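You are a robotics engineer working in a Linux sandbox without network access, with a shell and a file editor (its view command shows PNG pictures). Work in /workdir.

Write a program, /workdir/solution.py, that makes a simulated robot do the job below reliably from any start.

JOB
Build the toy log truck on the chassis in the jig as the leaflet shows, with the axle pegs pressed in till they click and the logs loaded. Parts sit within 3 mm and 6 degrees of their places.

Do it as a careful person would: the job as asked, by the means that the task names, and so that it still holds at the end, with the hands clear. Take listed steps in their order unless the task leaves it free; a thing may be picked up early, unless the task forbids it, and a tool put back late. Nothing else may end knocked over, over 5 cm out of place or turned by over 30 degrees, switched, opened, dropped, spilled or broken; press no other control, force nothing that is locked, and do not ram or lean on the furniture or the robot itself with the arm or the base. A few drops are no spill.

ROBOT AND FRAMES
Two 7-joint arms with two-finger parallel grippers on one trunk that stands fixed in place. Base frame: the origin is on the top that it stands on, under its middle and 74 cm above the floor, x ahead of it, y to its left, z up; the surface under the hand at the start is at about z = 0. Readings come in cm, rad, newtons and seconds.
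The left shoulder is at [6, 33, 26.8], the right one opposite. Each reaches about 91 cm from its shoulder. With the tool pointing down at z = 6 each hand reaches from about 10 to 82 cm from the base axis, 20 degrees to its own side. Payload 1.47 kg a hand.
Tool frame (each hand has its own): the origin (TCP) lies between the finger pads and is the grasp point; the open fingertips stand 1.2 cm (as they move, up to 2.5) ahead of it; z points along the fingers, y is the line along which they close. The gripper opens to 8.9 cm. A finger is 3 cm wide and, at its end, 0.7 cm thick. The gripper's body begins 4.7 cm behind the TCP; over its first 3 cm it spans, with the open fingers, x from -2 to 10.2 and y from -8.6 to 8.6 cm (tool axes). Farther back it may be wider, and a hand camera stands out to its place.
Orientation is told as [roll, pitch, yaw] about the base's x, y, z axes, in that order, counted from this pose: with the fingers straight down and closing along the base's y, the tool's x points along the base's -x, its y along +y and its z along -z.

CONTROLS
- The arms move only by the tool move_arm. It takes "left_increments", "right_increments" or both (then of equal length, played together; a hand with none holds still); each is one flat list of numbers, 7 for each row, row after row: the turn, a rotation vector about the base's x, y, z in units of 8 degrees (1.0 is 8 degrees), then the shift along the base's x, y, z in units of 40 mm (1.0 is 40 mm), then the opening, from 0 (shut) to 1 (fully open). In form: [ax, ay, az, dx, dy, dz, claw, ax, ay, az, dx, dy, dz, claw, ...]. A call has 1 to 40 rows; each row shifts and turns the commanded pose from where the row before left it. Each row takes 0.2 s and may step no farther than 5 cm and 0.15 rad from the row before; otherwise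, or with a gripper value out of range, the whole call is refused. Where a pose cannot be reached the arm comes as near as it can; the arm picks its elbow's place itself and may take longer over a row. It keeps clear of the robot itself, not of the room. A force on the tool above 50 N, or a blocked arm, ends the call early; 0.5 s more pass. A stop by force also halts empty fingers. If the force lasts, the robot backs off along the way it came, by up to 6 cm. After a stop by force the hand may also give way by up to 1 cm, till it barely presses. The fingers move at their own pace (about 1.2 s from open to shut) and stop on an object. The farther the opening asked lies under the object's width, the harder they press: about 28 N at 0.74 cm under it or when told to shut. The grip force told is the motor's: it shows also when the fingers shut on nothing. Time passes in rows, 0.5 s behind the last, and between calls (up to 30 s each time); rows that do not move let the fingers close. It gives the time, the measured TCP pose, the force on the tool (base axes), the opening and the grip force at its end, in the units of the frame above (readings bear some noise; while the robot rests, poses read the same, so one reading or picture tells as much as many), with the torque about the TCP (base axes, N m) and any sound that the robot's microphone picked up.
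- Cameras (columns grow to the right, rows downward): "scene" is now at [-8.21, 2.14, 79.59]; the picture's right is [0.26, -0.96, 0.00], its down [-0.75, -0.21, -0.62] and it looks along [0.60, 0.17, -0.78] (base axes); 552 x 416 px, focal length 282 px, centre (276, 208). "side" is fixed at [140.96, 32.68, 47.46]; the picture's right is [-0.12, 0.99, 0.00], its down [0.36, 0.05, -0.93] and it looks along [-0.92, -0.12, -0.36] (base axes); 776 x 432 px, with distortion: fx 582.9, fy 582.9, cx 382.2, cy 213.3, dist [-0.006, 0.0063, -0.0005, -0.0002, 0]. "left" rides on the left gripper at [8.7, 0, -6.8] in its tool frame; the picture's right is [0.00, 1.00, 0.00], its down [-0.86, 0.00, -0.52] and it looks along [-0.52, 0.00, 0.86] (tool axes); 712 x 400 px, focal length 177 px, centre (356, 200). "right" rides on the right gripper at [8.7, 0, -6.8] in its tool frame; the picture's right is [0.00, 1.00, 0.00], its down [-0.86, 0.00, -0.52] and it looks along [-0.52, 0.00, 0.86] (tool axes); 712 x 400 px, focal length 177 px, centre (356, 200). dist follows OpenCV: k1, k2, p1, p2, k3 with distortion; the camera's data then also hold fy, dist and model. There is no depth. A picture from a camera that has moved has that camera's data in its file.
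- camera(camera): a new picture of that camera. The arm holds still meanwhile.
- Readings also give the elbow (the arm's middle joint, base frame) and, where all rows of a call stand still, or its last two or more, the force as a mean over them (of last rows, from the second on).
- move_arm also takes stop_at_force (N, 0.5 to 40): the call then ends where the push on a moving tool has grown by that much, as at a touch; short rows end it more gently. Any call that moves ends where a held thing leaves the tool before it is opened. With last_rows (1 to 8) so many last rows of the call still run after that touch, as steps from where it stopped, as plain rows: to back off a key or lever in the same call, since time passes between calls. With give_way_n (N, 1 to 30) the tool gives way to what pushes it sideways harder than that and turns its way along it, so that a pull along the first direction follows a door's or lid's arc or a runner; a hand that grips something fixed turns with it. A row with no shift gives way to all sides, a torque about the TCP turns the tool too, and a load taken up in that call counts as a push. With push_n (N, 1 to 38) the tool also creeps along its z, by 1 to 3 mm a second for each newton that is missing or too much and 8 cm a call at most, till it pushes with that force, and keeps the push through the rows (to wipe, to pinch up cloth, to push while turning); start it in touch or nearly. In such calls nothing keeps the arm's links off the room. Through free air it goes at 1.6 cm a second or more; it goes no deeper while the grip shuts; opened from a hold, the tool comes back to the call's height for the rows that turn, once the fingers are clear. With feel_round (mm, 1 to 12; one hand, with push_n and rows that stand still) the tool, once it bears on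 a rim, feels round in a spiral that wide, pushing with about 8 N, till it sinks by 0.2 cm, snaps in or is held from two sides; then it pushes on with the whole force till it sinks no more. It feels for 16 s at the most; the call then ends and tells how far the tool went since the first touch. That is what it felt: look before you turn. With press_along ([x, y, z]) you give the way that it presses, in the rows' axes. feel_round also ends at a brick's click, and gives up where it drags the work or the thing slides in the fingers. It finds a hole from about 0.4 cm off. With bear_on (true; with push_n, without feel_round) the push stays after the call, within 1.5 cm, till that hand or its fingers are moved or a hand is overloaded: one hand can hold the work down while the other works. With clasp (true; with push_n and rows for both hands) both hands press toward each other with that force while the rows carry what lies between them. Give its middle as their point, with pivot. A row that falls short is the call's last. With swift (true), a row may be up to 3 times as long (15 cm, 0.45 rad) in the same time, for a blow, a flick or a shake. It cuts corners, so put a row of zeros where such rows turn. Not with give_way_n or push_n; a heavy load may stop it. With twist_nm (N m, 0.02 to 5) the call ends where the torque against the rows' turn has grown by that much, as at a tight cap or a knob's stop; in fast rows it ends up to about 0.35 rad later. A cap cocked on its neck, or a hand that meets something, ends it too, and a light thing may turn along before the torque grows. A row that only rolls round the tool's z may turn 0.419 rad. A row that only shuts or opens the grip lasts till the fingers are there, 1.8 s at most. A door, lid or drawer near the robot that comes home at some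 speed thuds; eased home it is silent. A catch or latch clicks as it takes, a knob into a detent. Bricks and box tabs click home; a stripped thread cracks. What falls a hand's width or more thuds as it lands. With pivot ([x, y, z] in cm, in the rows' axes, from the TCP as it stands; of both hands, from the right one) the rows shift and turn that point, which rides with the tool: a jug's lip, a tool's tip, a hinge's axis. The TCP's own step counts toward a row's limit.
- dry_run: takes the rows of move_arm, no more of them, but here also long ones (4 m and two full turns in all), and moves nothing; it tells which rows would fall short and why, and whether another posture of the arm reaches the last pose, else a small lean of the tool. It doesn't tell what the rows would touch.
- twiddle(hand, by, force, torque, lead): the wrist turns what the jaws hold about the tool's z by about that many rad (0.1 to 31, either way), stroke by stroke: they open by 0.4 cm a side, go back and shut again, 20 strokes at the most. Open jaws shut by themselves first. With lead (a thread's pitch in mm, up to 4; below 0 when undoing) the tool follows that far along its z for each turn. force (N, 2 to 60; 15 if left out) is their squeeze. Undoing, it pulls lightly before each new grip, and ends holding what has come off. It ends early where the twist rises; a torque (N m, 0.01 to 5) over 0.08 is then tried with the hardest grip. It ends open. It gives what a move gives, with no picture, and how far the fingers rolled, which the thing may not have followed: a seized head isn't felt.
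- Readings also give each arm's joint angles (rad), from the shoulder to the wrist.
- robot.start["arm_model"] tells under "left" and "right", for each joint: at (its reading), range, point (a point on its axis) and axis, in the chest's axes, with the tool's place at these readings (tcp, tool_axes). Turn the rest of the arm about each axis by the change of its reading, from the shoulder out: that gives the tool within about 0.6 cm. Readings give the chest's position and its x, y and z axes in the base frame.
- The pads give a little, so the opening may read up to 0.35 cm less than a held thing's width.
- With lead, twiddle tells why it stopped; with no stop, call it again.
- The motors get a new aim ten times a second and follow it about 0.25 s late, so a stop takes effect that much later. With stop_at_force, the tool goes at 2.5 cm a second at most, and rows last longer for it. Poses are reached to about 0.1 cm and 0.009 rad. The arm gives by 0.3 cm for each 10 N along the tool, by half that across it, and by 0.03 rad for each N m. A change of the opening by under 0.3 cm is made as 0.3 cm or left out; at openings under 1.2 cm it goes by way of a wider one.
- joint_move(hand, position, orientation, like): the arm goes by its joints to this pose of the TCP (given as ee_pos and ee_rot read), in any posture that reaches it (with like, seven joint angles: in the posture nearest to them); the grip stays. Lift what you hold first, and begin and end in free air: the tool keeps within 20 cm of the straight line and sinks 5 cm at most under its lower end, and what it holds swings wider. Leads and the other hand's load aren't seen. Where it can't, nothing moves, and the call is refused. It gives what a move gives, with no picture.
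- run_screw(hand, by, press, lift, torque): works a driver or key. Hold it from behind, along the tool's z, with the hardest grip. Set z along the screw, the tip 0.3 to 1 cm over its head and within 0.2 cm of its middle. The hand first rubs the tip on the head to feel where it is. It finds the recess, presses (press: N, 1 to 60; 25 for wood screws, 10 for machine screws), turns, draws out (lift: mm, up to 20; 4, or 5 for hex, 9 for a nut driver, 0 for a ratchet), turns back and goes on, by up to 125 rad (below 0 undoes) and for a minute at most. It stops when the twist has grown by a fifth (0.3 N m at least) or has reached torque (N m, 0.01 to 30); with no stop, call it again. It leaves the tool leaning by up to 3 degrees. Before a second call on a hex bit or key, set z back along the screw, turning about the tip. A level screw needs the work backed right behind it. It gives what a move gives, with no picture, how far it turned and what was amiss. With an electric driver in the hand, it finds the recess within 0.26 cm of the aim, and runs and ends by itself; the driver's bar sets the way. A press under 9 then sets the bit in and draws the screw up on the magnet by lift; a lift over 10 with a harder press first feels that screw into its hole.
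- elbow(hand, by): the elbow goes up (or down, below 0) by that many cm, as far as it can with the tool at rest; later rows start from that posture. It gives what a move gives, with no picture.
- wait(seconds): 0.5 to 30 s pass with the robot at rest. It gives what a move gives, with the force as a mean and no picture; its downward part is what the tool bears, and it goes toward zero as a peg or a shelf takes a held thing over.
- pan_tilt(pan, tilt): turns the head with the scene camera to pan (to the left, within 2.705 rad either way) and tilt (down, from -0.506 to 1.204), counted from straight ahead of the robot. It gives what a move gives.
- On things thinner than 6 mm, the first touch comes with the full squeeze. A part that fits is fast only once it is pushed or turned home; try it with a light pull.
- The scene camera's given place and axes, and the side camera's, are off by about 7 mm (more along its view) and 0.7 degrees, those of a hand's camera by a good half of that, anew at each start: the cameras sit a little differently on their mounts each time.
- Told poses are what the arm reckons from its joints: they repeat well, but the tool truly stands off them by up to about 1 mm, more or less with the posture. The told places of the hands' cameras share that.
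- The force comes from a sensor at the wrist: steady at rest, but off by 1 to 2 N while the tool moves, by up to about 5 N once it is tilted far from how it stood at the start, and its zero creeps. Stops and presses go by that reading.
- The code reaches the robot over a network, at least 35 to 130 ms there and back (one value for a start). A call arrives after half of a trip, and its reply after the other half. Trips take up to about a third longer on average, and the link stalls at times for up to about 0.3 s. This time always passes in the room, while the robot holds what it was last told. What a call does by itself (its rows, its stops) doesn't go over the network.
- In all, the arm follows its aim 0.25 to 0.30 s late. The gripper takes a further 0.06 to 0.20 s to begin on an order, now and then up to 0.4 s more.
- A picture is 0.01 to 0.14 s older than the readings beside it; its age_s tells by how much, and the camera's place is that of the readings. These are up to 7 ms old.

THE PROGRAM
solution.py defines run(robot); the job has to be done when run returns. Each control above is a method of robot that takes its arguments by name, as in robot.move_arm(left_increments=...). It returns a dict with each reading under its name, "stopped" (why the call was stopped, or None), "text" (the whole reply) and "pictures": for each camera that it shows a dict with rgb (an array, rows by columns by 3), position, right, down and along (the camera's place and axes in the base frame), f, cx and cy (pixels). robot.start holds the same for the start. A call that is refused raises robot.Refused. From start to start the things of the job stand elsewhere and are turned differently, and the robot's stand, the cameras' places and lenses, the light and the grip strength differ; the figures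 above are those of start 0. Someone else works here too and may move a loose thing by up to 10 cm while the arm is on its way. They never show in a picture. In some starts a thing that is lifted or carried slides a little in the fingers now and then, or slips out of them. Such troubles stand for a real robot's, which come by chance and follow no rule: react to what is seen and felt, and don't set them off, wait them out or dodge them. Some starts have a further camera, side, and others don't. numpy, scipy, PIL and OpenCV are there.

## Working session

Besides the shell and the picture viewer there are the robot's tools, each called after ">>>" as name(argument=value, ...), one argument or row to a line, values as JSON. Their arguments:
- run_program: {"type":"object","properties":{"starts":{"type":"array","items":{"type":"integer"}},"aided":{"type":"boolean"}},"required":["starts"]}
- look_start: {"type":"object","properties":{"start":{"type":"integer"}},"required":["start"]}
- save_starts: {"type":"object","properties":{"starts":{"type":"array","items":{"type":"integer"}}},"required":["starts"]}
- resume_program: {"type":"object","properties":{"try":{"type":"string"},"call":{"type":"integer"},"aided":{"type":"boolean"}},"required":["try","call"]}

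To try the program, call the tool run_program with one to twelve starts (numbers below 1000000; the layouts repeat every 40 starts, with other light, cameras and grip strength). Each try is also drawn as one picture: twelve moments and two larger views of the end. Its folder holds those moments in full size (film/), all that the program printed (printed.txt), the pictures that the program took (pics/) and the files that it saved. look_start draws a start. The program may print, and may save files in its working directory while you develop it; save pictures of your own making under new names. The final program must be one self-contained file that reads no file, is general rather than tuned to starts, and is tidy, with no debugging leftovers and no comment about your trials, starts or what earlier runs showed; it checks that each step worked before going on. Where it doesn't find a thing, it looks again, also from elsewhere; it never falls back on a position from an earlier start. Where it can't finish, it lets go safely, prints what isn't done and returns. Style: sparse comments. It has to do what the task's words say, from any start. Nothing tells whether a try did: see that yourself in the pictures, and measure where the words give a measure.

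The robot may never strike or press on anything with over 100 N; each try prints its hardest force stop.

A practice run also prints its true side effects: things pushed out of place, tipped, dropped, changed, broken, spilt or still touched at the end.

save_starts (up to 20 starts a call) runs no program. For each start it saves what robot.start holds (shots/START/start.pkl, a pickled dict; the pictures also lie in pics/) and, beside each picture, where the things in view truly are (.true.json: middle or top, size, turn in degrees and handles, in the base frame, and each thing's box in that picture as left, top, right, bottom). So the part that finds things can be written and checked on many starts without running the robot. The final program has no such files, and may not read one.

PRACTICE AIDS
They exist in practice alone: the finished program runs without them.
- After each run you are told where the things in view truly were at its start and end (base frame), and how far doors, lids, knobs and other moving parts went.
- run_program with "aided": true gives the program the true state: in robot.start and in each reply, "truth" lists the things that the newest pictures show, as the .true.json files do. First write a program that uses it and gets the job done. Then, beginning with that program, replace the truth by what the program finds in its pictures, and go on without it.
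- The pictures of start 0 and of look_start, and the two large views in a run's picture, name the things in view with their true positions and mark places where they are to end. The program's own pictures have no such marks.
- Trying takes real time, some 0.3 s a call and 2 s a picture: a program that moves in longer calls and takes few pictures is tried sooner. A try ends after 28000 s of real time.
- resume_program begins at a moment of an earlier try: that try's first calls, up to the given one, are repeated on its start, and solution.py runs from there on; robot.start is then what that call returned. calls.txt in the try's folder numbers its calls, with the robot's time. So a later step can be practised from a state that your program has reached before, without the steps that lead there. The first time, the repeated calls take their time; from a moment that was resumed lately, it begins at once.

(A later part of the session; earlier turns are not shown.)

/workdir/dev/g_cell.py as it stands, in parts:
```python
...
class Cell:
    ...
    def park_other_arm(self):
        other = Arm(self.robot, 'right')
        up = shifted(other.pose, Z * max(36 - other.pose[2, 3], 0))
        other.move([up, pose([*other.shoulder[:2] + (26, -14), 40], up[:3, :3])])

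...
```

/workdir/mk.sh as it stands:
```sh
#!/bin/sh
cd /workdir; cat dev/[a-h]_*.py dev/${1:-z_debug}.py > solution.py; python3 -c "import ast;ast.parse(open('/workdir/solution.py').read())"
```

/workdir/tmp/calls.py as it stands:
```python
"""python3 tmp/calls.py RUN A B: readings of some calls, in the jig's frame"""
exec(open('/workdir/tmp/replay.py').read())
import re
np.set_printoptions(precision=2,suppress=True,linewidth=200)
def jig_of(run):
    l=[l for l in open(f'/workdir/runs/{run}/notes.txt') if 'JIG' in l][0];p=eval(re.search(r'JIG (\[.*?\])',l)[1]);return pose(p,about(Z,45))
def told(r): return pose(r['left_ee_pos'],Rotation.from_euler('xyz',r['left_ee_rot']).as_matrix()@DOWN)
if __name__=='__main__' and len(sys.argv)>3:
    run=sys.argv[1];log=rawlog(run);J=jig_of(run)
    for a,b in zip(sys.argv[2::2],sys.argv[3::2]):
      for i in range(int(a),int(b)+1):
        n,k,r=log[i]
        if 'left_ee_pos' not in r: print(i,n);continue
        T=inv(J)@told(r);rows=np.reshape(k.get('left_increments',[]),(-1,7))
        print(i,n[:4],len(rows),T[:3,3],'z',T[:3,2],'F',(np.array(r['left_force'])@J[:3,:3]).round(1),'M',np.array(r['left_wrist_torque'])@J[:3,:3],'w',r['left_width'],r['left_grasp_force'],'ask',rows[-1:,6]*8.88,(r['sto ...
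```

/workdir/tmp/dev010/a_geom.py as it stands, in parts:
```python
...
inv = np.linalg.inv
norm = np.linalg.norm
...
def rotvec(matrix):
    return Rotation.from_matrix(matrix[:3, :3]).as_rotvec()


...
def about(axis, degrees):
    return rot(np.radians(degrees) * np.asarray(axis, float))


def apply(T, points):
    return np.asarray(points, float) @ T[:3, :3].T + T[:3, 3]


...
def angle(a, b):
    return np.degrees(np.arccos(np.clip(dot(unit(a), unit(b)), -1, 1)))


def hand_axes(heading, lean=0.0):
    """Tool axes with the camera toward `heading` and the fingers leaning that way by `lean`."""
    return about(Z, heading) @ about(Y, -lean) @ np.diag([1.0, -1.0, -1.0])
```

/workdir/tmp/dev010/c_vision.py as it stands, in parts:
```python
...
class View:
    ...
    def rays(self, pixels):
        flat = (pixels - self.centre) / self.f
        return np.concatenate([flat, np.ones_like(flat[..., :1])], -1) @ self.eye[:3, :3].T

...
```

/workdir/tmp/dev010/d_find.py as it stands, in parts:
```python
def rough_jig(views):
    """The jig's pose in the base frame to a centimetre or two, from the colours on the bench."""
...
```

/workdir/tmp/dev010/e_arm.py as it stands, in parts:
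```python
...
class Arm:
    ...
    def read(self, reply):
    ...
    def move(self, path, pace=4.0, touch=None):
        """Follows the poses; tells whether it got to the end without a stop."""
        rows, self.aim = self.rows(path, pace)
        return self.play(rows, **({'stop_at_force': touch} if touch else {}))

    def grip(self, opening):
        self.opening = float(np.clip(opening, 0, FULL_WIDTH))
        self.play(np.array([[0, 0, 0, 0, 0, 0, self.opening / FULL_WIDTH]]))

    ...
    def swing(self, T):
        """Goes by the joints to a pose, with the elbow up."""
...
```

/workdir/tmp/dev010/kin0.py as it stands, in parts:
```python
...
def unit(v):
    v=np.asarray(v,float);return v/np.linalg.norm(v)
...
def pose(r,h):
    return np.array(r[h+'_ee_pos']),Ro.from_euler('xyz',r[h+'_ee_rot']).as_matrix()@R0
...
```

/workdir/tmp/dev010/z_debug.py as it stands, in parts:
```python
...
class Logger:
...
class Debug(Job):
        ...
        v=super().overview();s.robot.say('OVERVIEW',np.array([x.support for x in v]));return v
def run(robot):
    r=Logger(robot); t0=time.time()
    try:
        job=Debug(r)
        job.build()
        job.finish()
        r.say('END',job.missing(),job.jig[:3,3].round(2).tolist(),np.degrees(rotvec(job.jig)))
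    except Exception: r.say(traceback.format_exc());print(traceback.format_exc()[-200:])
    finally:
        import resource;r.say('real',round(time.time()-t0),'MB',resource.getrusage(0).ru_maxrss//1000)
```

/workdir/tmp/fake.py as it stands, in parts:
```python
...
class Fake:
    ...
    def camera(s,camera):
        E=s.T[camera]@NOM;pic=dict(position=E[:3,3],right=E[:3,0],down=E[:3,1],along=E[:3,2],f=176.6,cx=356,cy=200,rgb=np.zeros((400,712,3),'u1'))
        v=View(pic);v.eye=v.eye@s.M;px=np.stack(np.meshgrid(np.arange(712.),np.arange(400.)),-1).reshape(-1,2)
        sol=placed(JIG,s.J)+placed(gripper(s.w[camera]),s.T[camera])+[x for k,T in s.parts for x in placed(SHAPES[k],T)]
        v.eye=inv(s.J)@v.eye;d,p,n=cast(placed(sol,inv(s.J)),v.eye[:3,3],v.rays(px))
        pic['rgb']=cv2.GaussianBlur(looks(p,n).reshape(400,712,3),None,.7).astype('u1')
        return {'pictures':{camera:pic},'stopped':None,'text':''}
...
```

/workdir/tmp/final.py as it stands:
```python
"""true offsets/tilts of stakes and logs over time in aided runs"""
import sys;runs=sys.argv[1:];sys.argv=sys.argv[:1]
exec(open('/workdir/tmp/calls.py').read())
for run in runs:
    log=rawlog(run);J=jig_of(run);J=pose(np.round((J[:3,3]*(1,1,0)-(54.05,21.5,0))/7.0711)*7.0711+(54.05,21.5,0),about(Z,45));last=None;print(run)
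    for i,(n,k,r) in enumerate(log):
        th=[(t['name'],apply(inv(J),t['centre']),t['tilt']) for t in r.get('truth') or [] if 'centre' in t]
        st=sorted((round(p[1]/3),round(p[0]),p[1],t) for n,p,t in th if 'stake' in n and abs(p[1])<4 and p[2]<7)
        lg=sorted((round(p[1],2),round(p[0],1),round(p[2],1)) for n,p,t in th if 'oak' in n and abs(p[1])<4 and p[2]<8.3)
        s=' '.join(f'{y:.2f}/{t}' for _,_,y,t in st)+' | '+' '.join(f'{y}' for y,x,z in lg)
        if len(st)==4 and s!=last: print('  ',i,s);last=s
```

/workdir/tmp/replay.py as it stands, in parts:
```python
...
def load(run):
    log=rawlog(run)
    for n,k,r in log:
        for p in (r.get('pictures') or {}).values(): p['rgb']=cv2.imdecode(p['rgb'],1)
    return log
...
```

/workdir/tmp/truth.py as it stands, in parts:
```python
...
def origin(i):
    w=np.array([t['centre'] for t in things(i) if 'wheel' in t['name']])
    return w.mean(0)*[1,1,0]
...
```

>>> run_program(
  starts=[22,62,21,23,27,28,34,30,2,20],
  aided=true,
)

```text
start 22: the program ran to its end; ended at 175 s after 86 calls; force stops 0; side effects: none; picture: runs/011_start22/film.png
truly, at the start (base frame, cm): log truck cab middle [85.4, 7.7, 4.3], turned -60.0 degrees; walnut truck wheel middle [66.8, 8.8, 3.9], turned 45.0 degrees; walnut truck wheel middle [41.3, 34.2, 3.9], turned 45.0 degrees; walnut truck wheel middle [61.1, 3.1, 3.9], turned 45.0 degrees; walnut truck wheel middle [35.7, 28.6, 3.9], turned 45.0 degrees; red stake middle [72.1, 3.5, 4.3], turned 135.0 degrees; red stake middle [68.2, -0.4, 4.3], turned 135.0 degrees; red stake middle [76.0, -0.4, 4.3], turned 135.0 degrees; red stake middle [72.1, -4.3, 4.3], turned 135.0 degrees; oak toy log middle [31.2, 34.6, 2.5],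 turned 135.0 degrees; oak toy log middle [27.3, 38.5, 2.5], turned 135.0 degrees; oak toy log middle [39.3, 47.0, 2.5], turned 135.0 degrees; headed axle peg middle [74.9, 17.0, 3.2], turned -136.0 degrees; headed axle peg middle [49.6, 42.3, 3.2], turned -135.0 degrees; headed axle peg middle [71.3, 13.5, 3.2], turned -136.0 degrees; headed axle peg middle [46.1, 38.8, 3.2], turned -135.0 degrees
truly, at the end (base frame, cm): log truck cab middle [58.4, 25.9, 8.1], turned 135.0 degrees; walnut truck wheel middle [66.8, 8.8, 3.9], turned 45.0 degrees; walnut truck wheel middle [41.3, 34.2, 3.9], turned 45.0 degrees; walnut truck wheel middle [61.1, 3.1, 3.9], turned 45.0 degrees; walnut truck wheel middle [35.7, 28.6, 3.9], turned 45.0 degrees; red stake middle [72.1, 3.5, 4.3], turned 135.0 degrees; red stake middle [68.2, -0.4, 4.3], turned 135.0 degrees; red stake middle [76.0, -0.4, 4.3], turned 135.0 degrees; red stake middle [72.1, -4.3, 4.3], turned 135.0 degrees; oak toy log middle [31.2, 34.6, 2.5], turned 135.0 degrees; oak toy log middle [27.3, 38.5, 2.5], turned 135.0 degrees; oak toy log middle [39.3, 47.0, 2.5], turned 135.0 degrees; headed axle peg middle [74.8, 17.0, 3.2], turned -135.0 degrees; headed axle peg middle [49.6, 42.4, 3.2], turned -135.0 degrees; headed axle peg middle [71.3, 13.5, 3.2], turned -135.0 degrees; headed axle peg middle [46.1, 38.8, 3.2], turned -135.0 degrees
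The truck is built.

start 62: the program ran to its end; ended at 171 s after 90 calls; force stops 0; side effects: none; picture: runs/011_start62/film.png
truly, at the start (base frame, cm): log truck cab middle [85.4, 7.7, 4.3], turned -60.0 degrees; walnut truck wheel middle [66.8, 8.8, 3.9], turned 45.0 degrees; walnut truck wheel middle [41.3, 34.2, 3.9], turned 45.0 degrees; walnut truck wheel middle [61.1, 3.1, 3.9], turned 45.0 degrees; walnut truck wheel middle [35.7, 28.6, 3.9], turned 45.0 degrees; red stake middle [72.1, 3.5, 4.3], turned 135.0 degrees; red stake middle [68.2, -0.4, 4.3], turned 135.0 degrees; red stake middle [76.0, -0.4, 4.3], turned 135.0 degrees; red stake middle [72.1, -4.3, 4.3], turned 135.0 degrees; oak toy log middle [31.2, 34.6, 2.5], turned 135.0 degrees; oak toy log middle [27.3, 38.5, 2.5], turned 135.0 degrees; oak toy log middle [39.3, 47.0, 2.5], turned 135.0 degrees; headed axle peg middle [74.9, 17.0, 3.2], turned -136.0 degrees; headed axle peg middle [49.6, 42.3, 3.2], turned -135.0 degrees; headed axle peg middle [71.3, 13.5, 3.2], turned -136.0 degrees; headed axle peg middle [46.1, 38.8, 3.2], turned -135.0 degrees
truly, at the end (base frame, cm): log truck cab middle [58.3, 25.9, 8.1], turned 135.0 degrees; walnut truck wheel middle [66.8, 8.8, 3.9], turned 45.0 degrees; walnut truck wheel middle [41.3, 34.2, 3.9], turned 45.0 degrees; walnut truck wheel middle [61.1, 3.1, 3.9], turned 45.0 degrees; walnut truck wheel middle [35.7, 28.6, 3.9], turned 45.0 degrees; red stake middle [72.1, 3.5, 4.3], turned 135.0 degrees; red stake middle [68.2, -0.4, 4.3], turned 135.0 degrees; red stake middle [76.0, -0.4, 4.3], turned 135.0 degrees; red stake middle [72.1, -4.3, 4.3], turned 135.0 degrees; oak toy log middle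 [31.2, 34.6, 2.5], turned 135.0 degrees; oak toy log middle [27.3, 38.5, 2.5], turned 135.0 degrees; oak toy log middle [39.3, 47.0, 2.5], turned 135.0 degrees; headed axle peg middle [74.8, 17.0, 3.2], turned -135.0 degrees; headed axle peg middle [49.6, 42.4, 3.2], turned -135.0 degrees; headed axle peg middle [71.3, 13.5, 3.2], turned -135.0 degrees; headed axle peg middle [46.1, 38.8, 3.2], turned -135.0 degrees
The truck is built.

start 21: the program ran to its end; ended at 176 s after 85 calls; force stops 0; side effects: none; picture: runs/011_start21/film.png
truly, at the start (base frame, cm): log truck cab middle [90.2, 12.3, 3.9], turned 21.0 degrees; walnut truck wheel middle [66.8, 15.9, 3.9], turned 45.0 degrees; walnut truck wheel middle [41.3, 41.3, 3.9], turned 45.0 degrees; walnut truck wheel middle [61.1, 10.2, 3.9], turned 45.0 degrees; walnut truck wheel middle [35.7, 35.7, 3.9], turned 45.0 degrees; red stake middle [72.1, 10.6, 4.3], turned 135.0 degrees; red stake middle [68.2, 6.7, 4.3], turned 135.0 degrees; red stake middle [76.0, 6.7, 4.3], turned 135.0 degrees; red stake middle [72.1, 2.8, 4.3], turned 135.0 degrees; oak toy log middle [31.2, 41.7, 2.5], turned 135.0 degrees; oak toy log middle [27.3, 45.6, 2.5], turned 135.0 degrees; oak toy log middle [39.3, 54.0, 2.5], turned 135.0 degrees; headed axle peg middle [74.9, 24.1, 3.2], turned -136.0 degrees; headed axle peg middle [49.6, 49.4, 3.2], turned -135.0 degrees; headed axle peg middle [71.3, 20.6, 3.2], turned -136.0 degrees; headed axle peg middle [46.1, 45.9, 3.2], turned -135.0 degrees
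truly, at the end (base frame, cm): log truck cab middle [58.4, 33.0, 8.1], turned 135.0 degrees; walnut truck wheel middle [66.8, 15.9, 3.9], turned 45.0 degrees; walnut truck wheel middle [41.3, 41.3, 3.9], turned 45.0 degrees; walnut truck wheel middle [61.1, 10.2, 3.9], turned 45.0 degrees; walnut truck wheel middle [35.7, 35.7, 3.9], turned 45.0 degrees; red stake middle [72.1, 10.6, 4.3], turned 135.0 degrees; red stake middle [68.2, 6.7, 4.3], turned 135.0 degrees; red stake middle [76.0, 6.7, 4.3], turned 135.0 degrees; red stake middle [72.1, 2.8, 4.3], turned 135.0 degrees; oak toy log middle [31.2, 41.7, 2.5], turned 135.0 degrees; oak toy log middle [27.3, 45.6, 2.5], turned 135.0 degrees; oak toy log middle [39.3, 54.0, 2.5], turned 135.0 degrees; headed axle peg middle [74.8, 24.1, 3.2], turned -135.0 degrees; headed axle peg middle [49.6, 49.4, 3.2], turned -135.0 degrees; headed axle peg middle [71.3, 20.6, 3.2], turned -135.0 degrees; headed axle peg middle [46.1, 45.9, 3.2], turned -135.0 degrees
The truck is built.

start 23: the program ran to its end; ended at 175 s after 78 calls; force stops 0; side effects: none; picture: runs/011_start23/film.png
truly, at the start (base frame, cm): log truck cab middle [88.2, 9.5, 3.7], turned -35.0 degrees; walnut truck wheel middle [66.8, 15.9, 3.9], turned 45.0 degrees; walnut truck wheel middle [41.3, 41.3, 3.9], turned 45.0 degrees; walnut truck wheel middle [61.1, 10.2, 3.9], turned 45.0 degrees; walnut truck wheel middle [35.7, 35.7, 3.9], turned 45.0 degrees; red stake middle [72.1, 10.6, 4.3], turned 135.0 degrees; red stake middle [68.2, 6.7, 4.3], turned 135.0 degrees; red stake middle [76.0, 6.7, 4.3], turned 135.0 degrees; red stake middle [72.1, 2.8, 4.3], turned 135.0 degrees; oak toy log middle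 [31.2, 41.7, 2.5], turned 135.0 degrees; oak toy log middle [27.3, 45.6, 2.5], turned 135.0 degrees; oak toy log middle [39.3, 54.0, 2.5], turned 135.0 degrees; headed axle peg middle [74.9, 24.1, 3.2], turned -135.0 degrees; headed axle peg middle [49.6, 49.4, 3.2], turned -135.0 degrees; headed axle peg middle [71.3, 20.6, 3.2], turned -135.0 degrees; headed axle peg middle [46.1, 45.9, 3.2], turned -135.0 degrees
truly, at the end (base frame, cm): log truck cab middle [58.4, 32.9, 8.1], turned 135.0 degrees; walnut truck wheel middle [66.8, 15.9, 3.9], turned 45.0 degrees; walnut truck wheel middle [41.3, 41.3, 3.9], turned 45.0 degrees; walnut truck wheel middle [61.1, 10.2, 3.9], turned 45.0 degrees; walnut truck wheel middle [35.7, 35.7, 3.9], turned 45.0 degrees; red stake middle [72.1, 10.6, 4.3], turned 135.0 degrees; red stake middle [68.2, 6.7, 4.3], turned 135.0 degrees; red stake middle [76.0, 6.7, 4.3], turned 135.0 degrees; red stake middle [72.1, 2.8, 4.3], turned 135.0 degrees; oak toy log middle [31.2, 41.7, 2.5], turned 135.0 degrees; oak toy log middle [27.3, 45.6, 2.5], turned 135.0 degrees; oak toy log middle [39.3, 54.0, 2.5], turned 135.0 degrees; headed axle peg middle [74.8, 24.1, 3.2], turned -135.0 degrees; headed axle peg middle [49.6, 49.4, 3.2], turned -135.0 degrees; headed axle peg middle [71.3, 20.6, 3.2], turned -135.0 degrees; headed axle peg middle [46.1, 45.9, 3.2], turned -135.0 degrees
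The truck is built.

start 27: the program ran to its end; ended at 171 s after 84 calls; force stops 0; side effects: none; picture: runs/011_start27/film.png
truly, at the start (base frame, cm): log truck cab middle [64.2, -27.0, 4.0], turned 102.0 degrees; walnut truck wheel middle [59.7, -5.3, 3.9], turned 45.0 degrees; walnut truck wheel middle [34.2, 20.1, 3.9], turned 45.0 degrees; walnut truck wheel middle [54.0, -11.0, 3.9], turned 45.0 degrees; walnut truck wheel middle [28.6, 14.5, 3.9], turned 45.0 degrees; red stake middle [65.1, -10.6, 4.3], turned 135.0 degrees; red stake middle [61.2, -14.5, 4.3], turned 135.0 degrees; red stake middle [68.9, -14.5, 4.3], turned 135.0 degrees; red stake middle [65.1, -18.4, 4.3], turned 135.0 degrees; oak toy log middle [24.1, 20.5, 2.5], turned 135.0 degrees; oak toy log middle [20.2, 24.3, 2.5], turned 135.0 degrees; oak toy log middle [32.2, 32.8, 2.5], turned 135.0 degrees; headed axle peg middle [67.8, 2.9, 3.2], turned -136.0 degrees; headed axle peg middle [42.5, 28.2, 3.2], turned -135.0 degrees; headed axle peg middle [64.2, -0.6, 3.2], turned -136.0 degrees; headed axle peg middle [39.0, 24.7, 3.2], turned -135.0 degrees
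truly, at the end (base frame, cm): log truck cab middle [51.4, 11.8, 8.1], turned 135.0 degrees; walnut truck wheel middle [59.7, -5.3, 3.9], turned 45.0 degrees; walnut truck wheel middle [34.2, 20.1, 3.9], turned 45.0 degrees; walnut truck wheel middle [54.0, -11.0, 3.9], turned 45.0 degrees; walnut truck wheel middle [28.6, 14.5, 3.9], turned 45.0 degrees; red stake middle [65.1, -10.6, 4.3], turned 135.0 degrees; red stake middle [61.2, -14.5, 4.3], turned 135.0 degrees; red stake middle [68.9, -14.5, 4.3], turned 135.0 degrees; red stake middle [65.1, -18.4, 4.3], turned 135.0 degrees; oak toy log middle [24.1, 20.5, 2.5], turned 135.0 degrees; oak toy log middle [20.2, 24.3, 2.5], turned 135.0 degrees; oak toy log middle [32.2, 32.8, 2.5], turned 135.0 degrees; headed axle peg middle [67.8, 2.9, 3.2], turned -135.0 degrees; headed axle peg middle [42.5, 28.2, 3.2], turned -135.0 degrees; headed axle peg middle [64.2, -0.6, 3.2], turned -135.0 degrees; headed axle peg middle [39.0, 24.7, 3.2], turned -135.0 degrees
The truck is built.

start 28: the program ran to its end; ended at 167 s after 87 calls; force stops 0; side effects: none; picture: runs/011_start28/film.png
truly, at the start (base frame, cm): log truck cab middle [85.0, 8.7, 4.3], turned -155.0 degrees; walnut truck wheel middle [66.8, 8.8, 3.9], turned 45.0 degrees; walnut truck wheel middle [41.3, 34.2, 3.9], turned 45.0 degrees; walnut truck wheel middle [61.1, 3.1, 3.9], turned 45.0 degrees; walnut truck wheel middle [35.7, 28.6, 3.9], turned 45.0 degrees; red stake middle [72.1, 3.5, 4.3], turned 135.0 degrees; red stake middle [68.2, -0.4, 4.3], turned 135.0 degrees; red stake middle [76.0, -0.4, 4.3], turned 135.0 degrees; red stake middle [72.1, -4.3, 4.3], turned 135.0 degrees; oak toy log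 middle [31.2, 34.6, 2.5], turned 135.0 degrees; oak toy log middle [27.3, 38.5, 2.5], turned 135.0 degrees; oak toy log middle [39.3, 47.0, 2.5], turned 135.0 degrees; headed axle peg middle [74.9, 17.0, 3.2], turned -136.0 degrees; headed axle peg middle [49.6, 42.3, 3.2], turned -135.0 degrees; headed axle peg middle [71.3, 13.5, 3.2], turned -136.0 degrees; headed axle peg middle [46.1, 38.8, 3.2], turned -135.0 degrees
truly, at the end (base frame, cm): log truck cab middle [58.4, 26.0, 8.1], turned 135.0 degrees; walnut truck wheel middle [66.8, 8.8, 3.9], turned 45.0 degrees; walnut truck wheel middle [41.3, 34.2, 3.9], turned 45.0 degrees; walnut truck wheel middle [61.1, 3.1, 3.9], turned 45.0 degrees; walnut truck wheel middle [35.7, 28.6, 3.9], turned 45.0 degrees; red stake middle [72.1, 3.5, 4.3], turned 135.0 degrees; red stake middle [68.2, -0.4, 4.3], turned 135.0 degrees; red stake middle [76.0, -0.4, 4.3], turned 135.0 degrees; red stake middle [72.1, -4.3, 4.3], turned 135.0 degrees; oak toy log middle [31.2, 34.6, 2.5], turned 135.0 degrees; oak toy log middle [27.3, 38.5, 2.5], turned 135.0 degrees; oak toy log middle [39.3, 47.0, 2.5], turned 135.0 degrees; headed axle peg middle [74.8, 17.0, 3.2], turned -135.0 degrees; headed axle peg middle [49.6, 42.4, 3.2], turned -135.0 degrees; headed axle peg middle [71.3, 13.5, 3.2], turned -135.0 degrees; headed axle peg middle [46.1, 38.8, 3.2], turned -135.0 degrees
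The truck is built.

start 34: the program ran to its end; ended at 200 s after 87 calls; force stops 0; side effects: none; picture: runs/011_start34/film.png
truly, at the start (base frame, cm): log truck cab middle [87.7, 19.1, 3.6], turned 48.0 degrees; walnut truck wheel middle [66.8, 15.9, 3.9], turned 45.0 degrees; walnut truck wheel middle [41.3, 41.3, 3.9], turned 45.0 degrees; walnut truck wheel middle [61.1, 10.2, 3.9], turned 45.0 degrees; walnut truck wheel middle [35.7, 35.7, 3.9], turned 45.0 degrees; red stake middle [72.1, 10.6, 4.3], turned 135.0 degrees; red stake middle [68.2, 6.7, 4.3], turned 135.0 degrees; red stake middle [76.0, 6.7, 4.3], turned 135.0 degrees; red stake middle [72.1, 2.8, 4.3], turned 135.0 degrees; oak toy log middle [31.2, 41.7, 2.5], turned 135.0 degrees; oak toy log middle [27.3, 45.6, 2.5], turned 135.0 degrees; oak toy log middle [39.3, 54.0, 2.5], turned 135.0 degrees; headed axle peg middle [74.9, 24.1, 3.2], turned -136.0 degrees; headed axle peg middle [49.6, 49.4, 3.2], turned -135.0 degrees; headed axle peg middle [71.3, 20.6, 3.2], turned -136.0 degrees; headed axle peg middle [46.1, 45.9, 3.2], turned -135.0 degrees
truly, at the end (base frame, cm): log truck cab middle [58.5, 33.0, 8.1], turned 135.0 degrees; walnut truck wheel middle [66.8, 15.9, 3.9], turned 45.0 degrees; walnut truck wheel middle [41.3, 41.3, 3.9], turned 45.0 degrees; walnut truck wheel middle [61.1, 10.2, 3.9], turned 45.0 degrees; walnut truck wheel middle [35.7, 35.7, 3.9], turned 45.0 degrees; red stake middle [72.1, 10.6, 4.3], turned 135.0 degrees; red stake middle [68.2, 6.7, 4.3], turned 135.0 degrees; red stake middle [76.0, 6.7, 4.3], turned 135.0 degrees; red stake middle [72.1, 2.8, 4.3], turned 135.0 degrees; oak toy log middle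 [31.2, 41.7, 2.5], turned 135.0 degrees; oak toy log middle [27.3, 45.6, 2.5], turned 135.0 degrees; oak toy log middle [39.3, 54.0, 2.5], turned 135.0 degrees; headed axle peg middle [74.8, 24.1, 3.2], turned -135.0 degrees; headed axle peg middle [49.6, 49.4, 3.2], turned -135.0 degrees; headed axle peg middle [71.3, 20.6, 3.2], turned -135.0 degrees; headed axle peg middle [46.1, 45.9, 3.2], turned -135.0 degrees
The truck is built.

start 30: the program ran to its end; ended at 182 s after 84 calls; force stops 0; side effects: none; picture: runs/011_start30/film.png
truly, at the start (base frame, cm): log truck cab middle [89.0, 19.1, 3.7], turned 127.0 degrees; walnut truck wheel middle [66.8, 15.9, 3.9], turned 45.0 degrees; walnut truck wheel middle [41.3, 41.3, 3.9], turned 45.0 degrees; walnut truck wheel middle [61.1, 10.2, 3.9], turned 45.0 degrees; walnut truck wheel middle [35.7, 35.7, 3.9], turned 45.0 degrees; red stake middle [72.1, 10.6, 4.3], turned 135.0 degrees; red stake middle [68.2, 6.7, 4.3], turned 135.0 degrees; red stake middle [76.0, 6.7, 4.3], turned 135.0 degrees; red stake middle [72.1, 2.8, 4.3], turned 135.0 degrees; oak toy log middle [31.2, 41.7, 2.5], turned 135.0 degrees; oak toy log middle [27.3, 45.6, 2.5], turned 135.0 degrees; oak toy log middle [39.3, 54.0, 2.5], turned 135.0 degrees; headed axle peg middle [74.9, 24.1, 3.2], turned -136.0 degrees; headed axle peg middle [49.6, 49.4, 3.2], turned -135.0 degrees; headed axle peg middle [71.3, 20.6, 3.2], turned -136.0 degrees; headed axle peg middle [46.1, 45.9, 3.2], turned -135.0 degrees
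truly, at the end (base frame, cm): log truck cab middle [58.5, 32.9, 8.1], turned 135.0 degrees; walnut truck wheel middle [66.8, 15.9, 3.9], turned 45.0 degrees; walnut truck wheel middle [41.3, 41.3, 3.9], turned 45.0 degrees; walnut truck wheel middle [61.1, 10.2, 3.9], turned 45.0 degrees; walnut truck wheel middle [35.7, 35.7, 3.9], turned 45.0 degrees; red stake middle [72.1, 10.6, 4.3], turned 135.0 degrees; red stake middle [68.2, 6.7, 4.3], turned 135.0 degrees; red stake middle [76.0, 6.7, 4.3], turned 135.0 degrees; red stake middle [72.1, 2.8, 4.3], turned 135.0 degrees; oak toy log middle [31.2, 41.7, 2.5], turned 135.0 degrees; oak toy log middle [27.3, 45.6, 2.5], turned 135.0 degrees; oak toy log middle [39.3, 54.0, 2.5], turned 135.0 degrees; headed axle peg middle [74.8, 24.1, 3.2], turned -135.0 degrees; headed axle peg middle [49.6, 49.4, 3.2], turned -135.0 degrees; headed axle peg middle [71.3, 20.6, 3.2], turned -135.0 degrees; headed axle peg middle [46.1, 45.9, 3.2], turned -135.0 degrees
The truck is built.

start 2: the program ran to its end; ended at 131 s after 64 calls; force stops 0; side effects: none; picture: runs/011_start2/film.png
truly, at the start (base frame, cm): log truck cab middle [85.3, 15.5, 3.7], turned 128.0 degrees; walnut truck wheel middle [66.8, 8.8, 3.9], turned 45.0 degrees; walnut truck wheel middle [41.3, 34.2, 3.9], turned 45.0 degrees; walnut truck wheel middle [61.1, 3.1, 3.9], turned 45.0 degrees; walnut truck wheel middle [35.7, 28.6, 3.9], turned 45.0 degrees; red stake middle [72.1, 3.5, 4.3], turned 135.0 degrees; red stake middle [68.2, -0.4, 4.3], turned 135.0 degrees; red stake middle [76.0, -0.4, 4.3], turned 135.0 degrees; red stake middle [72.1, -4.2, 4.3], turned 135.0 degrees; oak toy log middle [31.2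, 34.6, 2.5], turned 135.0 degrees; oak toy log middle [27.3, 38.5, 2.5], turned 135.0 degrees; oak toy log middle [39.3, 47.0, 2.5], turned 135.0 degrees; headed axle peg middle [74.9, 17.1, 3.2], turned -136.0 degrees; headed axle peg middle [49.6, 42.3, 3.2], turned -135.0 degrees; headed axle peg middle [71.3, 13.5, 3.2], turned -136.0 degrees; headed axle peg middle [46.1, 38.8, 3.2], turned -135.0 degrees
truly, at the end (base frame, cm): log truck cab middle [58.5, 25.9, 8.1], turned 135.0 degrees; walnut truck wheel middle [66.8, 8.8, 3.9], turned 45.0 degrees; walnut truck wheel middle [41.3, 34.2, 3.9], turned 45.0 degrees; walnut truck wheel middle [61.1, 3.1, 3.9], turned 45.0 degrees; walnut truck wheel middle [35.7, 28.6, 3.9], turned 45.0 degrees; red stake middle [72.1, 3.5, 4.3], turned 135.0 degrees; red stake middle [68.2, -0.4, 4.3], turned 135.0 degrees; red stake middle [76.0, -0.4, 4.3], turned 135.0 degrees; red stake middle [72.1, -4.2, 4.3], turned 135.0 degrees; oak toy log middle [31.2, 34.6, 2.5], turned 135.0 degrees; oak toy log middle [27.3, 38.5, 2.5], turned 135.0 degrees; oak toy log middle [39.3, 47.0, 2.5], turned 135.0 degrees; headed axle peg middle [74.8, 17.0, 3.2], turned -135.0 degrees; headed axle peg middle [49.6, 42.4, 3.2], turned -135.0 degrees; headed axle peg middle [71.3, 13.5, 3.2], turned -135.0 degrees; headed axle peg middle [46.1, 38.8, 3.2], turned -135.0 degrees
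The truck is built.

start 20: the program ran to its end; ended at 169 s after 73 calls; force stops 0; side effects: none; picture: runs/011_start20/film.png
truly, at the start (base frame, cm): log truck cab middle [82.9, 18.4, 3.5], turned -147.0 degrees; walnut truck wheel middle [59.7, 15.9, 3.9], turned 45.0 degrees; walnut truck wheel middle [34.3, 41.3, 3.9], turned 45.0 degrees; walnut truck wheel middle [54.1, 10.2, 3.9], turned 45.0 degrees; walnut truck wheel middle [28.6, 35.7, 3.9], turned 45.0 degrees; red stake middle [65.1, 10.6, 4.3], turned 135.0 degrees; red stake middle [61.2, 6.7, 4.3], turned 135.0 degrees; red stake middle [68.9, 6.7, 4.3], turned 135.0 degrees; red stake middle [65.1, 2.8, 4.3], turned 135.0 degrees; oak toy log middle [24.1, 41.7, 2.5], turned 135.0 degrees; oak toy log middle [20.2, 45.6, 2.5], turned 135.0 degrees; oak toy log middle [32.2, 54.0, 2.5], turned 135.0 degrees; headed axle peg middle [67.8, 24.1, 3.2], turned -136.0 degrees; headed axle peg middle [42.5, 49.4, 3.2], turned -135.0 degrees; headed axle peg middle [64.2, 20.6, 3.2], turned -136.0 degrees; headed axle peg middle [39.0, 45.9, 3.2], turned -135.0 degrees
truly, at the end (base frame, cm): log truck cab middle [51.4, 33.0, 8.1], turned 135.0 degrees; walnut truck wheel middle [59.7, 15.9, 3.9], turned 45.0 degrees; walnut truck wheel middle [34.3, 41.3, 3.9], turned 45.0 degrees; walnut truck wheel middle [54.1, 10.2, 3.9], turned 45.0 degrees; walnut truck wheel middle [28.6, 35.7, 3.9], turned 45.0 degrees; red stake middle [65.1, 10.6, 4.3], turned 135.0 degrees; red stake middle [61.2, 6.7, 4.3], turned 135.0 degrees; red stake middle [68.9, 6.7, 4.3], turned 135.0 degrees; red stake middle [65.1, 2.8, 4.3], turned 135.0 degrees; oak toy log middle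 [24.1, 41.7, 2.5], turned 135.0 degrees; oak toy log middle [20.2, 45.6, 2.5], turned 135.0 degrees; oak toy log middle [32.2, 54.0, 2.5], turned 135.0 degrees; headed axle peg middle [67.8, 24.1, 3.2], turned -135.0 degrees; headed axle peg middle [42.6, 49.4, 3.2], turned -135.0 degrees; headed axle peg middle [64.2, 20.6, 3.2], turned -135.0 degrees; headed axle peg middle [39.0, 45.9, 3.2], turned -135.0 degrees
The truck is built.
```

```bash
cd /workdir; for d in runs/011_*; do echo "== $d"; grep -E "askew" $d/notes.txt | sed 's/ jig \[.*//; s/  */ /g' | sort -k1,1 | awk '{v=$NF; if(v>m){m=v;l=$0}} END{print l}'; grep -E "aside|SLID|SETB|insert|STOP" $d/notes.txt | sed 's/ jig \[.*//; s/ F \[.*//; s/  */ /g' | cut -c1-130; done
```

```text
== runs/011_start2

[43 95s] insert cab [-0.04 -0. 0.01] [-0.1 -0.5 0.1] -0.02
== runs/011_start20

[56 135s] insert cab [0. 0.03 0.05] [-0.4 -0.4 -0.1] 0.02
== runs/011_start21
[33 93s] askew <-0.10 0.01 -0.14 t13 y-36> cab [ 0.46 -0.27 -0.05] [ -0.6 5.2 -11.3] 0.94
[49 122s] aside cab [ 0.08 -0.12 0.02] [ 0. 0.1 -0.3] 0.83
[63 139s] insert cab [-0.02 0.04 0.07] [-0.3 -0.2 -0.3] 0.07
== runs/011_start22
[36 95s] askew <0.19 0.00 0.10 t0 y-107> cab [-0.16 -0.12 0.01] [ 0. 0. -2.1] 0.62
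[49 120s] aside cab [ 0.06 -0.41 0.04] [ 0.1 0.1 -0.3] 0.91
[67 141s] insert cab [-0. 0.04 0.04] [ 0.1 -0.3 -0.1] 0.03
== runs/011_start23
[32 97s] askew <-0.02 -0.03 -0.08 t20 y-66> cab [ 0.16 -1.32 -0. ] [-4.8 -1.3 14.4] 0.87
[45 124s] aside cab [-0.01 0.19 0.04] [-0.1 0.3 0.1] 0.74
[59 141s] insert cab [ 0.01 -0.04 0.07] [-0.3 -0.1 0. ] 0.07
== runs/011_start27
[34 95s] askew <-0.01 0.03 -0.06 t13 y73> cab [-0.12 -0.61 0.14] [-3.5 -1. 15.2] 0.89
[47 117s] aside cab [ 0.05 -0.08 0.05] [-0.1 0.2 0.1] 0.92
[65 138s] insert cab [ 0.01 -0.04 0.03] [-0.1 -0.2 0.3] 0.03
== runs/011_start28
[35 88s] askew <-0.03 -0.01 -0.07 t0 y-186> cab [-0.37 -0.13 -0.02] [-0.1 -0. 14.3] 0.74
[48 111s] aside cab [-0.08 -0.12 0.06] [-0.1 0. 0.2] 0.90
[68 134s] insert cab [-0.01 0. 0.06] [ 0.1 -0. 0. ] 0.06
== runs/011_start30
[34 103s] askew <-0.02 -0.03 -0.20 t12 y106> cab [ 0.21 -0.58 -0.05] [ 3.5 0.7 23.8] 0.67
[47 126s] aside cab [-0.04 0.03 0.05] [ 0.1 -0.1 1.6] 0.72
[63 145s] insert cab [ 0.03 -0.02 0.05] [0.1 0.1 0.3] 0.05
== runs/011_start34
[35 109s] askew <-0.02 0.02 -0.18 t20 y3> cab [-0.04 -0.06 -0.01] [ 0.7 -1. -0.3] 0.76
[53 144s] aside cab [ 0.04 -0.07 0.05] [0. 0. 0.1] 0.80
[65 162s] insert cab [ 0.02 -0.04 0.1 ] [0. 0.2 0.1] 0.10
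== runs/011_start62
[35 93s] askew <-0.03 -0.05 -0.01 t0 y-106> cab [-0.19 -0.13 -0.01] [ 0.1 0.1 -1.8] 0.66
[48 116s] aside cab [0.13 0.13 0.03] [ 0. -0. -0.2] 0.94
[56 126s] SLID <-0.14 -0.14 0.04 t2 y90> cab [-0.11 0.04 -0.24] [0.2 2.1 0.2] 0.94
[71 139s] insert cab [-0.15 0.09 0.06] [ 0.1 -0.2 -0.1] 0.05
```

```bash
cd /workdir; export OMP_NUM_THREADS=1 OPENBLAS_NUM_THREADS=1; cat > /tmp/d2.py <<'EOF'
exec(open('/workdir/tmp/lib.py').read())
import sys;sys.path.insert(0,'/workdir/tmp');import truth
np.set_printoptions(precision=1,suppress=True)
for i in (10,24):
    s=pickle.load(open(f'/workdir/shots/{i}/start.pkl','rb'))
    m,J=rough_jig([View(s['pictures'][n]) for n in('scene','left','right')])
    print(i,m,J[:3,3],np.degrees(rotvec(J)),'true',truth.origin(i)+4*truth.U,s['left_ee_pos'],s['right_ee_pos'])
import collections
print(collections.Counter(tuple((truth.origin(i)+4*truth.U)[:2].round()) for i in range(40)))
print([(i,tuple((truth.origin(i)+4*truth.U)[:2].round().astype(int).tolist())) for i in range(40) if (truth.origin(i)+4*truth.U)@truth.U<50])
EOF
python3 /tmp/d2.py; cat tmp/lib.py | head -40
```

```text
10 0.6834558 [51.  4.  0.] [ 0.  0. 45.] true [50.6  4.   0. ] [44.58, 24.36, 29.02] [35.3, -16.95, 36.17]
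24 0.5426055 [48. 16.  0.] [ 0.  0. 48.] true [47.  14.5  0. ] [32.18, 22.3, 37.2] [38.08, -9.04, 38.16]
Counter({(np.float64(54.0), np.float64(22.0)): 20, (np.float64(54.0), np.float64(29.0)): 13, (np.float64(47.0), np.float64(7.0)): 3, (np.float64(51.0), np.float64(4.0)): 1, (np.float64(47.0), np.float64(29.0)): 1, (np.float64(47.0), np.float64(14.0)): 1, (np.float64(47.0), np.float64(0.0)): 1})
[(10, (51, 4)), (14, (47, 7)), (24, (47, 14)), (25, (47, 7)), (27, (47, 7)), (36, (47, 0))]
import sys,glob,pickle,time
for f in sorted(glob.glob('/workdir/dev/[a-h]_*.py')): exec(compile(open(f).read(),f,'exec'))
np.set_printoptions(precision=3,suppress=True,linewidth=170)
NOM=pose((8.64,0,-6.86),np.array([[0,-.8557,-.5174],[1,0,0],[0,-.5174,.8557]]));NOM[:3,:3]=Rotation.from_matrix(NOM[:3,:3]).as_matrix()
def draw(view,es,box=None,s=3,gam=.7):
    x0,y0,x1,y1=box or (0,0,*view.size)
    im=cv2.resize(view.rgb[y0:y1,x0:x1,::-1].astype('u1'),None,fx=s,fy=s,interpolation=cv2.INTER_CUBIC)
    im=(255*(im/255.)**gam).astype('u1')
    for e in es:
        for p,n,d,w in zip(e.pixels,e.across,e.shift,e.weight):
            a=(p-[x0,y0]+.5)*s-.5;b=a+n*d*s
            if w>.1: cv2.line(im,tuple((a*16).astype(int)),tuple((b*16).astype(int)),(0,255,255),1,cv2.LINE_AA,4)
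            cv2.circle(im,tuple((a*16).astype(int)),14,(0,255,0) if w>.1 else (0,0,255),-1,cv2.LINE_AA,4)
    return im
def sheet(ims,cols,name='/workdir/tmp/f.png'):
    h=max(i.shape[0] for i in ims);w=max(i.shape[1] for i in ims)
    ims=[cv2.copyMakeBorder(i,0,h-i.shape[0],0,w-i.shape[1],0) for i in ims]
    while len(ims)%cols: ims.append(ims[0]*0)
    cv2.imwrite(name,np.vstack([np.hstack(ims[k:k+cols]) for k in range(0,len(ims),cols)]))
```

```bash
cd /workdir; python3 - <<'EOF'
import cv2,numpy as np
ims=[cv2.imread(f'/workdir/shots/{i}/pics/000_scene.png')[100:400,40:520] for i in (14,25,27,36,20,5)]
cv2.imwrite('/workdir/tmp/f.png',np.vstack([np.hstack(ims[:3]),np.hstack(ims[3:])]))
EOF
```

```text
(no output)
```

View /workdir/tmp/f.png

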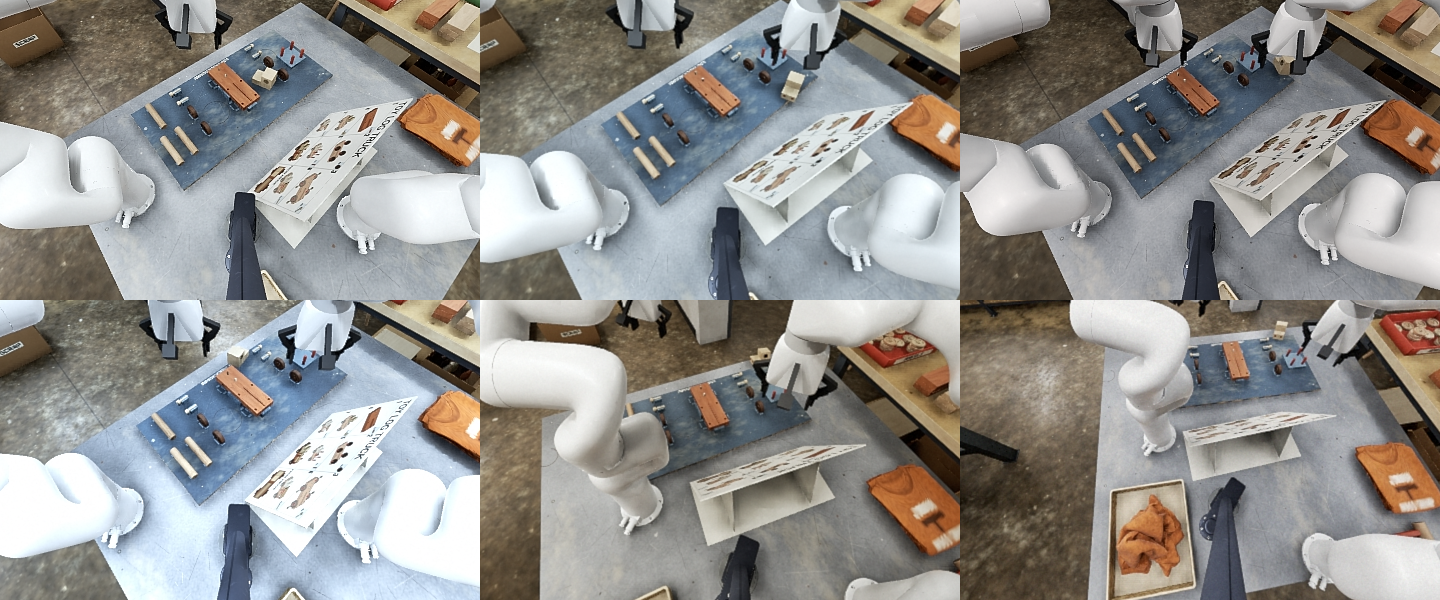

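```bash
cd /workdir; export OMP_NUM_THREADS=1 OPENBLAS_NUM_THREADS=1; cat > /tmp/d3.py <<'EOF'
exec(open('/workdir/tmp/lib.py').read())
import sys;sys.path.insert(0,'/workdir/tmp');import truth
np.set_printoptions(precision=1,suppress=True)
def tri(i,**px):
    s=pickle.load(open(f'/workdir/shots/{i}/start.pkl','rb'));A=np.zeros((3,3));b=np.zeros(3);J=pose(truth.origin(i)+4*truth.U,about(Z,45));L=[]
    for n,p in px.items():
        v=View(s['pictures'][n]);d=unit(v.rays(np.array(p,float)));P=np.eye(3)-np.outer(d,d);A+=P;b+=P@v.eye[:3,3];L.append((P,v.eye[:3,3]))
    x=np.linalg.solve(A,b) if len(px)>1 else v.eye[:3,3]+d*(1.4-v.eye[2,3])/d[2]
    print(i,apply(inv(J),x),[round(norm(P@(x-e)),1) for P,e in L]);return x
a=tri(24,scene=(356,316),left=(160,37));b=tri(24,scene=(210,268),left=(388,61),side=(539,311));c=tri(24,scene=(233,165),left=(378,221),right=(635,175),side=(424,114));d=tri(24,scene=(395,208),left=(70,188),right=(290,140))
print(norm(a-b),norm(b-c),norm(c-d),norm(d-a));e=tri(24,side=(366,277));print(norm(e-c),angle(e-c,b-c))
c=tri(10,scene=(292,204),right=(508,175),side=(441,181));d=tri(10,scene=(427,215),right=(200,180),side=(307,148));b=tri(10,scene=(285,291),side=(535,276));e=tri(10,side=(419,303),left=(240,115))
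print(norm(b-c),norm(c-d),norm(e-c),angle(e-c,b-c))
EOF
python3 /tmp/d3.py
```

```text
24 [-42.7   2.2   1. ] [np.float64(0.7), np.float64(0.7)]
24 [-10.2  29.3   3. ] [np.float64(0.3), np.float64(0.6), np.float64(0.4)]
24 [-1.1 13.6 28.4] [np.float64(0.1), np.float64(1.7), np.float64(2.2), np.float64(2.0)]
24 [-30.7 -13.6  23.5] [np.float64(1.4), np.float64(0.9), np.float64(0.7)]
42.326149854068355 31.278051388022124 40.468625969699914 29.973975564950504
24 [-0.4  2.1  1.4] [np.float64(0.0)]
29.376601488472303 56.962833801691716
10 [-11.3  10.3  20.3] [np.float64(0.9), np.float64(1.0), np.float64(0.6)]
10 [-40.5 -20.7  20.2] [np.float64(0.9), np.float64(0.6), np.float64(0.9)]
10 [-29.1  25.9  -0.3] [np.float64(0.7), np.float64(0.7)]
10 [-7.8  8.3  2. ] [np.float64(0.0), np.float64(0.0)]
31.35686658688014 42.54364949055715 18.738925137390193 61.01664925034273
```

```bash
cd /workdir; python3 - <<'EOF'
s=open('/workdir/dev/z_debug.py').read()
s=s[:s.index('def run(robot):')]+'''def run(robot):
    r=Logger(robot);job=Debug(r);arm=job.arm
    job.park_other_arm();arm.grip(0)
    arm.swing(pose((44,-10,30),hand_axes(0,-25)))
    r.camera(camera='scene')
    arm.move([pose((44,-10,10),hand_axes(0,-25))],touch=15)
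    for x in (38,34,30,26,22):
        arm.move([pose((x,-10,10),hand_axes(0,-25))],1,touch=15);print(arm.pose[:3,3],arm.force)
    r.camera(camera='scene')
    arm.move([pose((44,-10,10),hand_axes(0,-25)),pose((44,-10,30),hand_axes(0,-25))],touch=15)
'''
open('/workdir/dev/z_exp.py','w').write(s)
EOF
./mk.sh z_exp
```

```text
(no output)
```

>>> run_program(
  starts=[10],
  aided=true,
)

```text
start 10: the program ran to its end; ended at 41 s after 12 calls; force stops 0; side effects: none; picture: runs/012_start10/film.png
truly, at the start (base frame, cm): log truck cab middle [76.2, -7.1, 4.3], turned -156.0 degrees; walnut truck wheel middle [63.4, -8.8, 3.9], turned -135.0 degrees; walnut truck wheel middle [37.9, 16.7, 3.9], turned -135.0 degrees; walnut truck wheel middle [57.7, -14.4, 3.9], turned -135.0 degrees; walnut truck wheel middle [32.2, 11.0, 3.9], turned -135.0 degrees; red stake middle [68.6, -14.1, 4.3], turned 135.0 degrees; red stake middle [64.7, -18.0, 4.3], turned 135.0 degrees; red stake middle [72.5, -18.0, 4.3], turned 135.0 degrees; red stake middle [68.6, -21.9, 4.3], turned 135.0 degrees; oak toy log middle [27.6, 16.9, 2.5], turned 135.0 degrees; oak toy log middle [23.8, 20.8, 2.5], turned 135.0 degrees; oak toy log middle [35.8, 29.3, 2.5], turned 135.0 degrees; headed axle peg middle [71.3, -0.6, 3.2], turned -135.0 degrees; headed axle peg middle [46.1, 24.6, 3.2], turned 45.0 degrees; headed axle peg middle [67.8, -4.2, 3.2], turned -135.0 degrees; headed axle peg middle [42.5, 21.1, 3.2], turned 45.0 degrees
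truly, at the end (base frame, cm): log truck cab middle [76.2, -7.1, 4.3], turned -156.0 degrees; walnut truck wheel middle [63.4, -8.8, 3.9], turned -135.0 degrees; walnut truck wheel middle [37.9, 16.7, 3.9], turned -135.0 degrees; walnut truck wheel middle [57.7, -14.4, 3.9], turned -135.0 degrees; walnut truck wheel middle [32.2, 11.0, 3.9], turned -135.0 degrees; red stake middle [68.6, -14.1, 4.3], turned 135.0 degrees; red stake middle [64.7, -18.0, 4.3], turned 135.0 degrees; red stake middle [72.5, -18.0, 4.3], turned 135.0 degrees; red stake middle [68.6, -21.9, 4.3], turned 135.0 degrees; oak toy log middle [27.6, 16.9, 2.5], turned 135.0 degrees; oak toy log middle [23.8, 20.8, 2.5], turned 135.0 degrees; oak toy log middle [35.8, 29.3, 2.5], turned 135.0 degrees; headed axle peg middle [71.3, -0.6, 3.2], turned -135.0 degrees; headed axle peg middle [46.1, 24.6, 3.2], turned 45.0 degrees; headed axle peg middle [67.8, -4.2, 3.2], turned -135.0 degrees; headed axle peg middle [42.5, 21.1, 3.2], turned 45.0 degrees
[38.16 -9.86 10.06] [ 3.7  1.7 -0.1]
[35.93 -9.38 10.17] [ 0.6 -0.1  0. ]
[35.13 -8.93 10.35] [ 2.4  0.4 -0.8]
[34.95 -8.92 10.78] [ 3.1  0.3 -1.1]
[34.77 -8.92 11.33] [ 2.9  0.3 -1. ]
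```

```bash
cd /workdir; cat runs/012_start10/notes.txt | cut -c1-200; ls runs/012_start10/film; python3 - <<'EOF'
import cv2,numpy as np,glob
fs=sorted(glob.glob('/workdir/runs/012_start10/film/*'))
ims=[cv2.resize(cv2.imread(f),(480,362)) for f in (fs[0],fs[4],fs[6],fs[8],fs[10],fs[-1])]
cv2.imwrite('/workdir/tmp/f.png',np.vstack([np.hstack(ims[:3]),np.hstack(ims[3:])]))
EOF
```

```text
00_0s.png
01_9s.png
02_9s.png
03_9s.png
04_18s.png
05_18s.png
06_23s.png
07_23s.png
08_28s.png
09_41s.png
10_41s.png
11_41s.png
```

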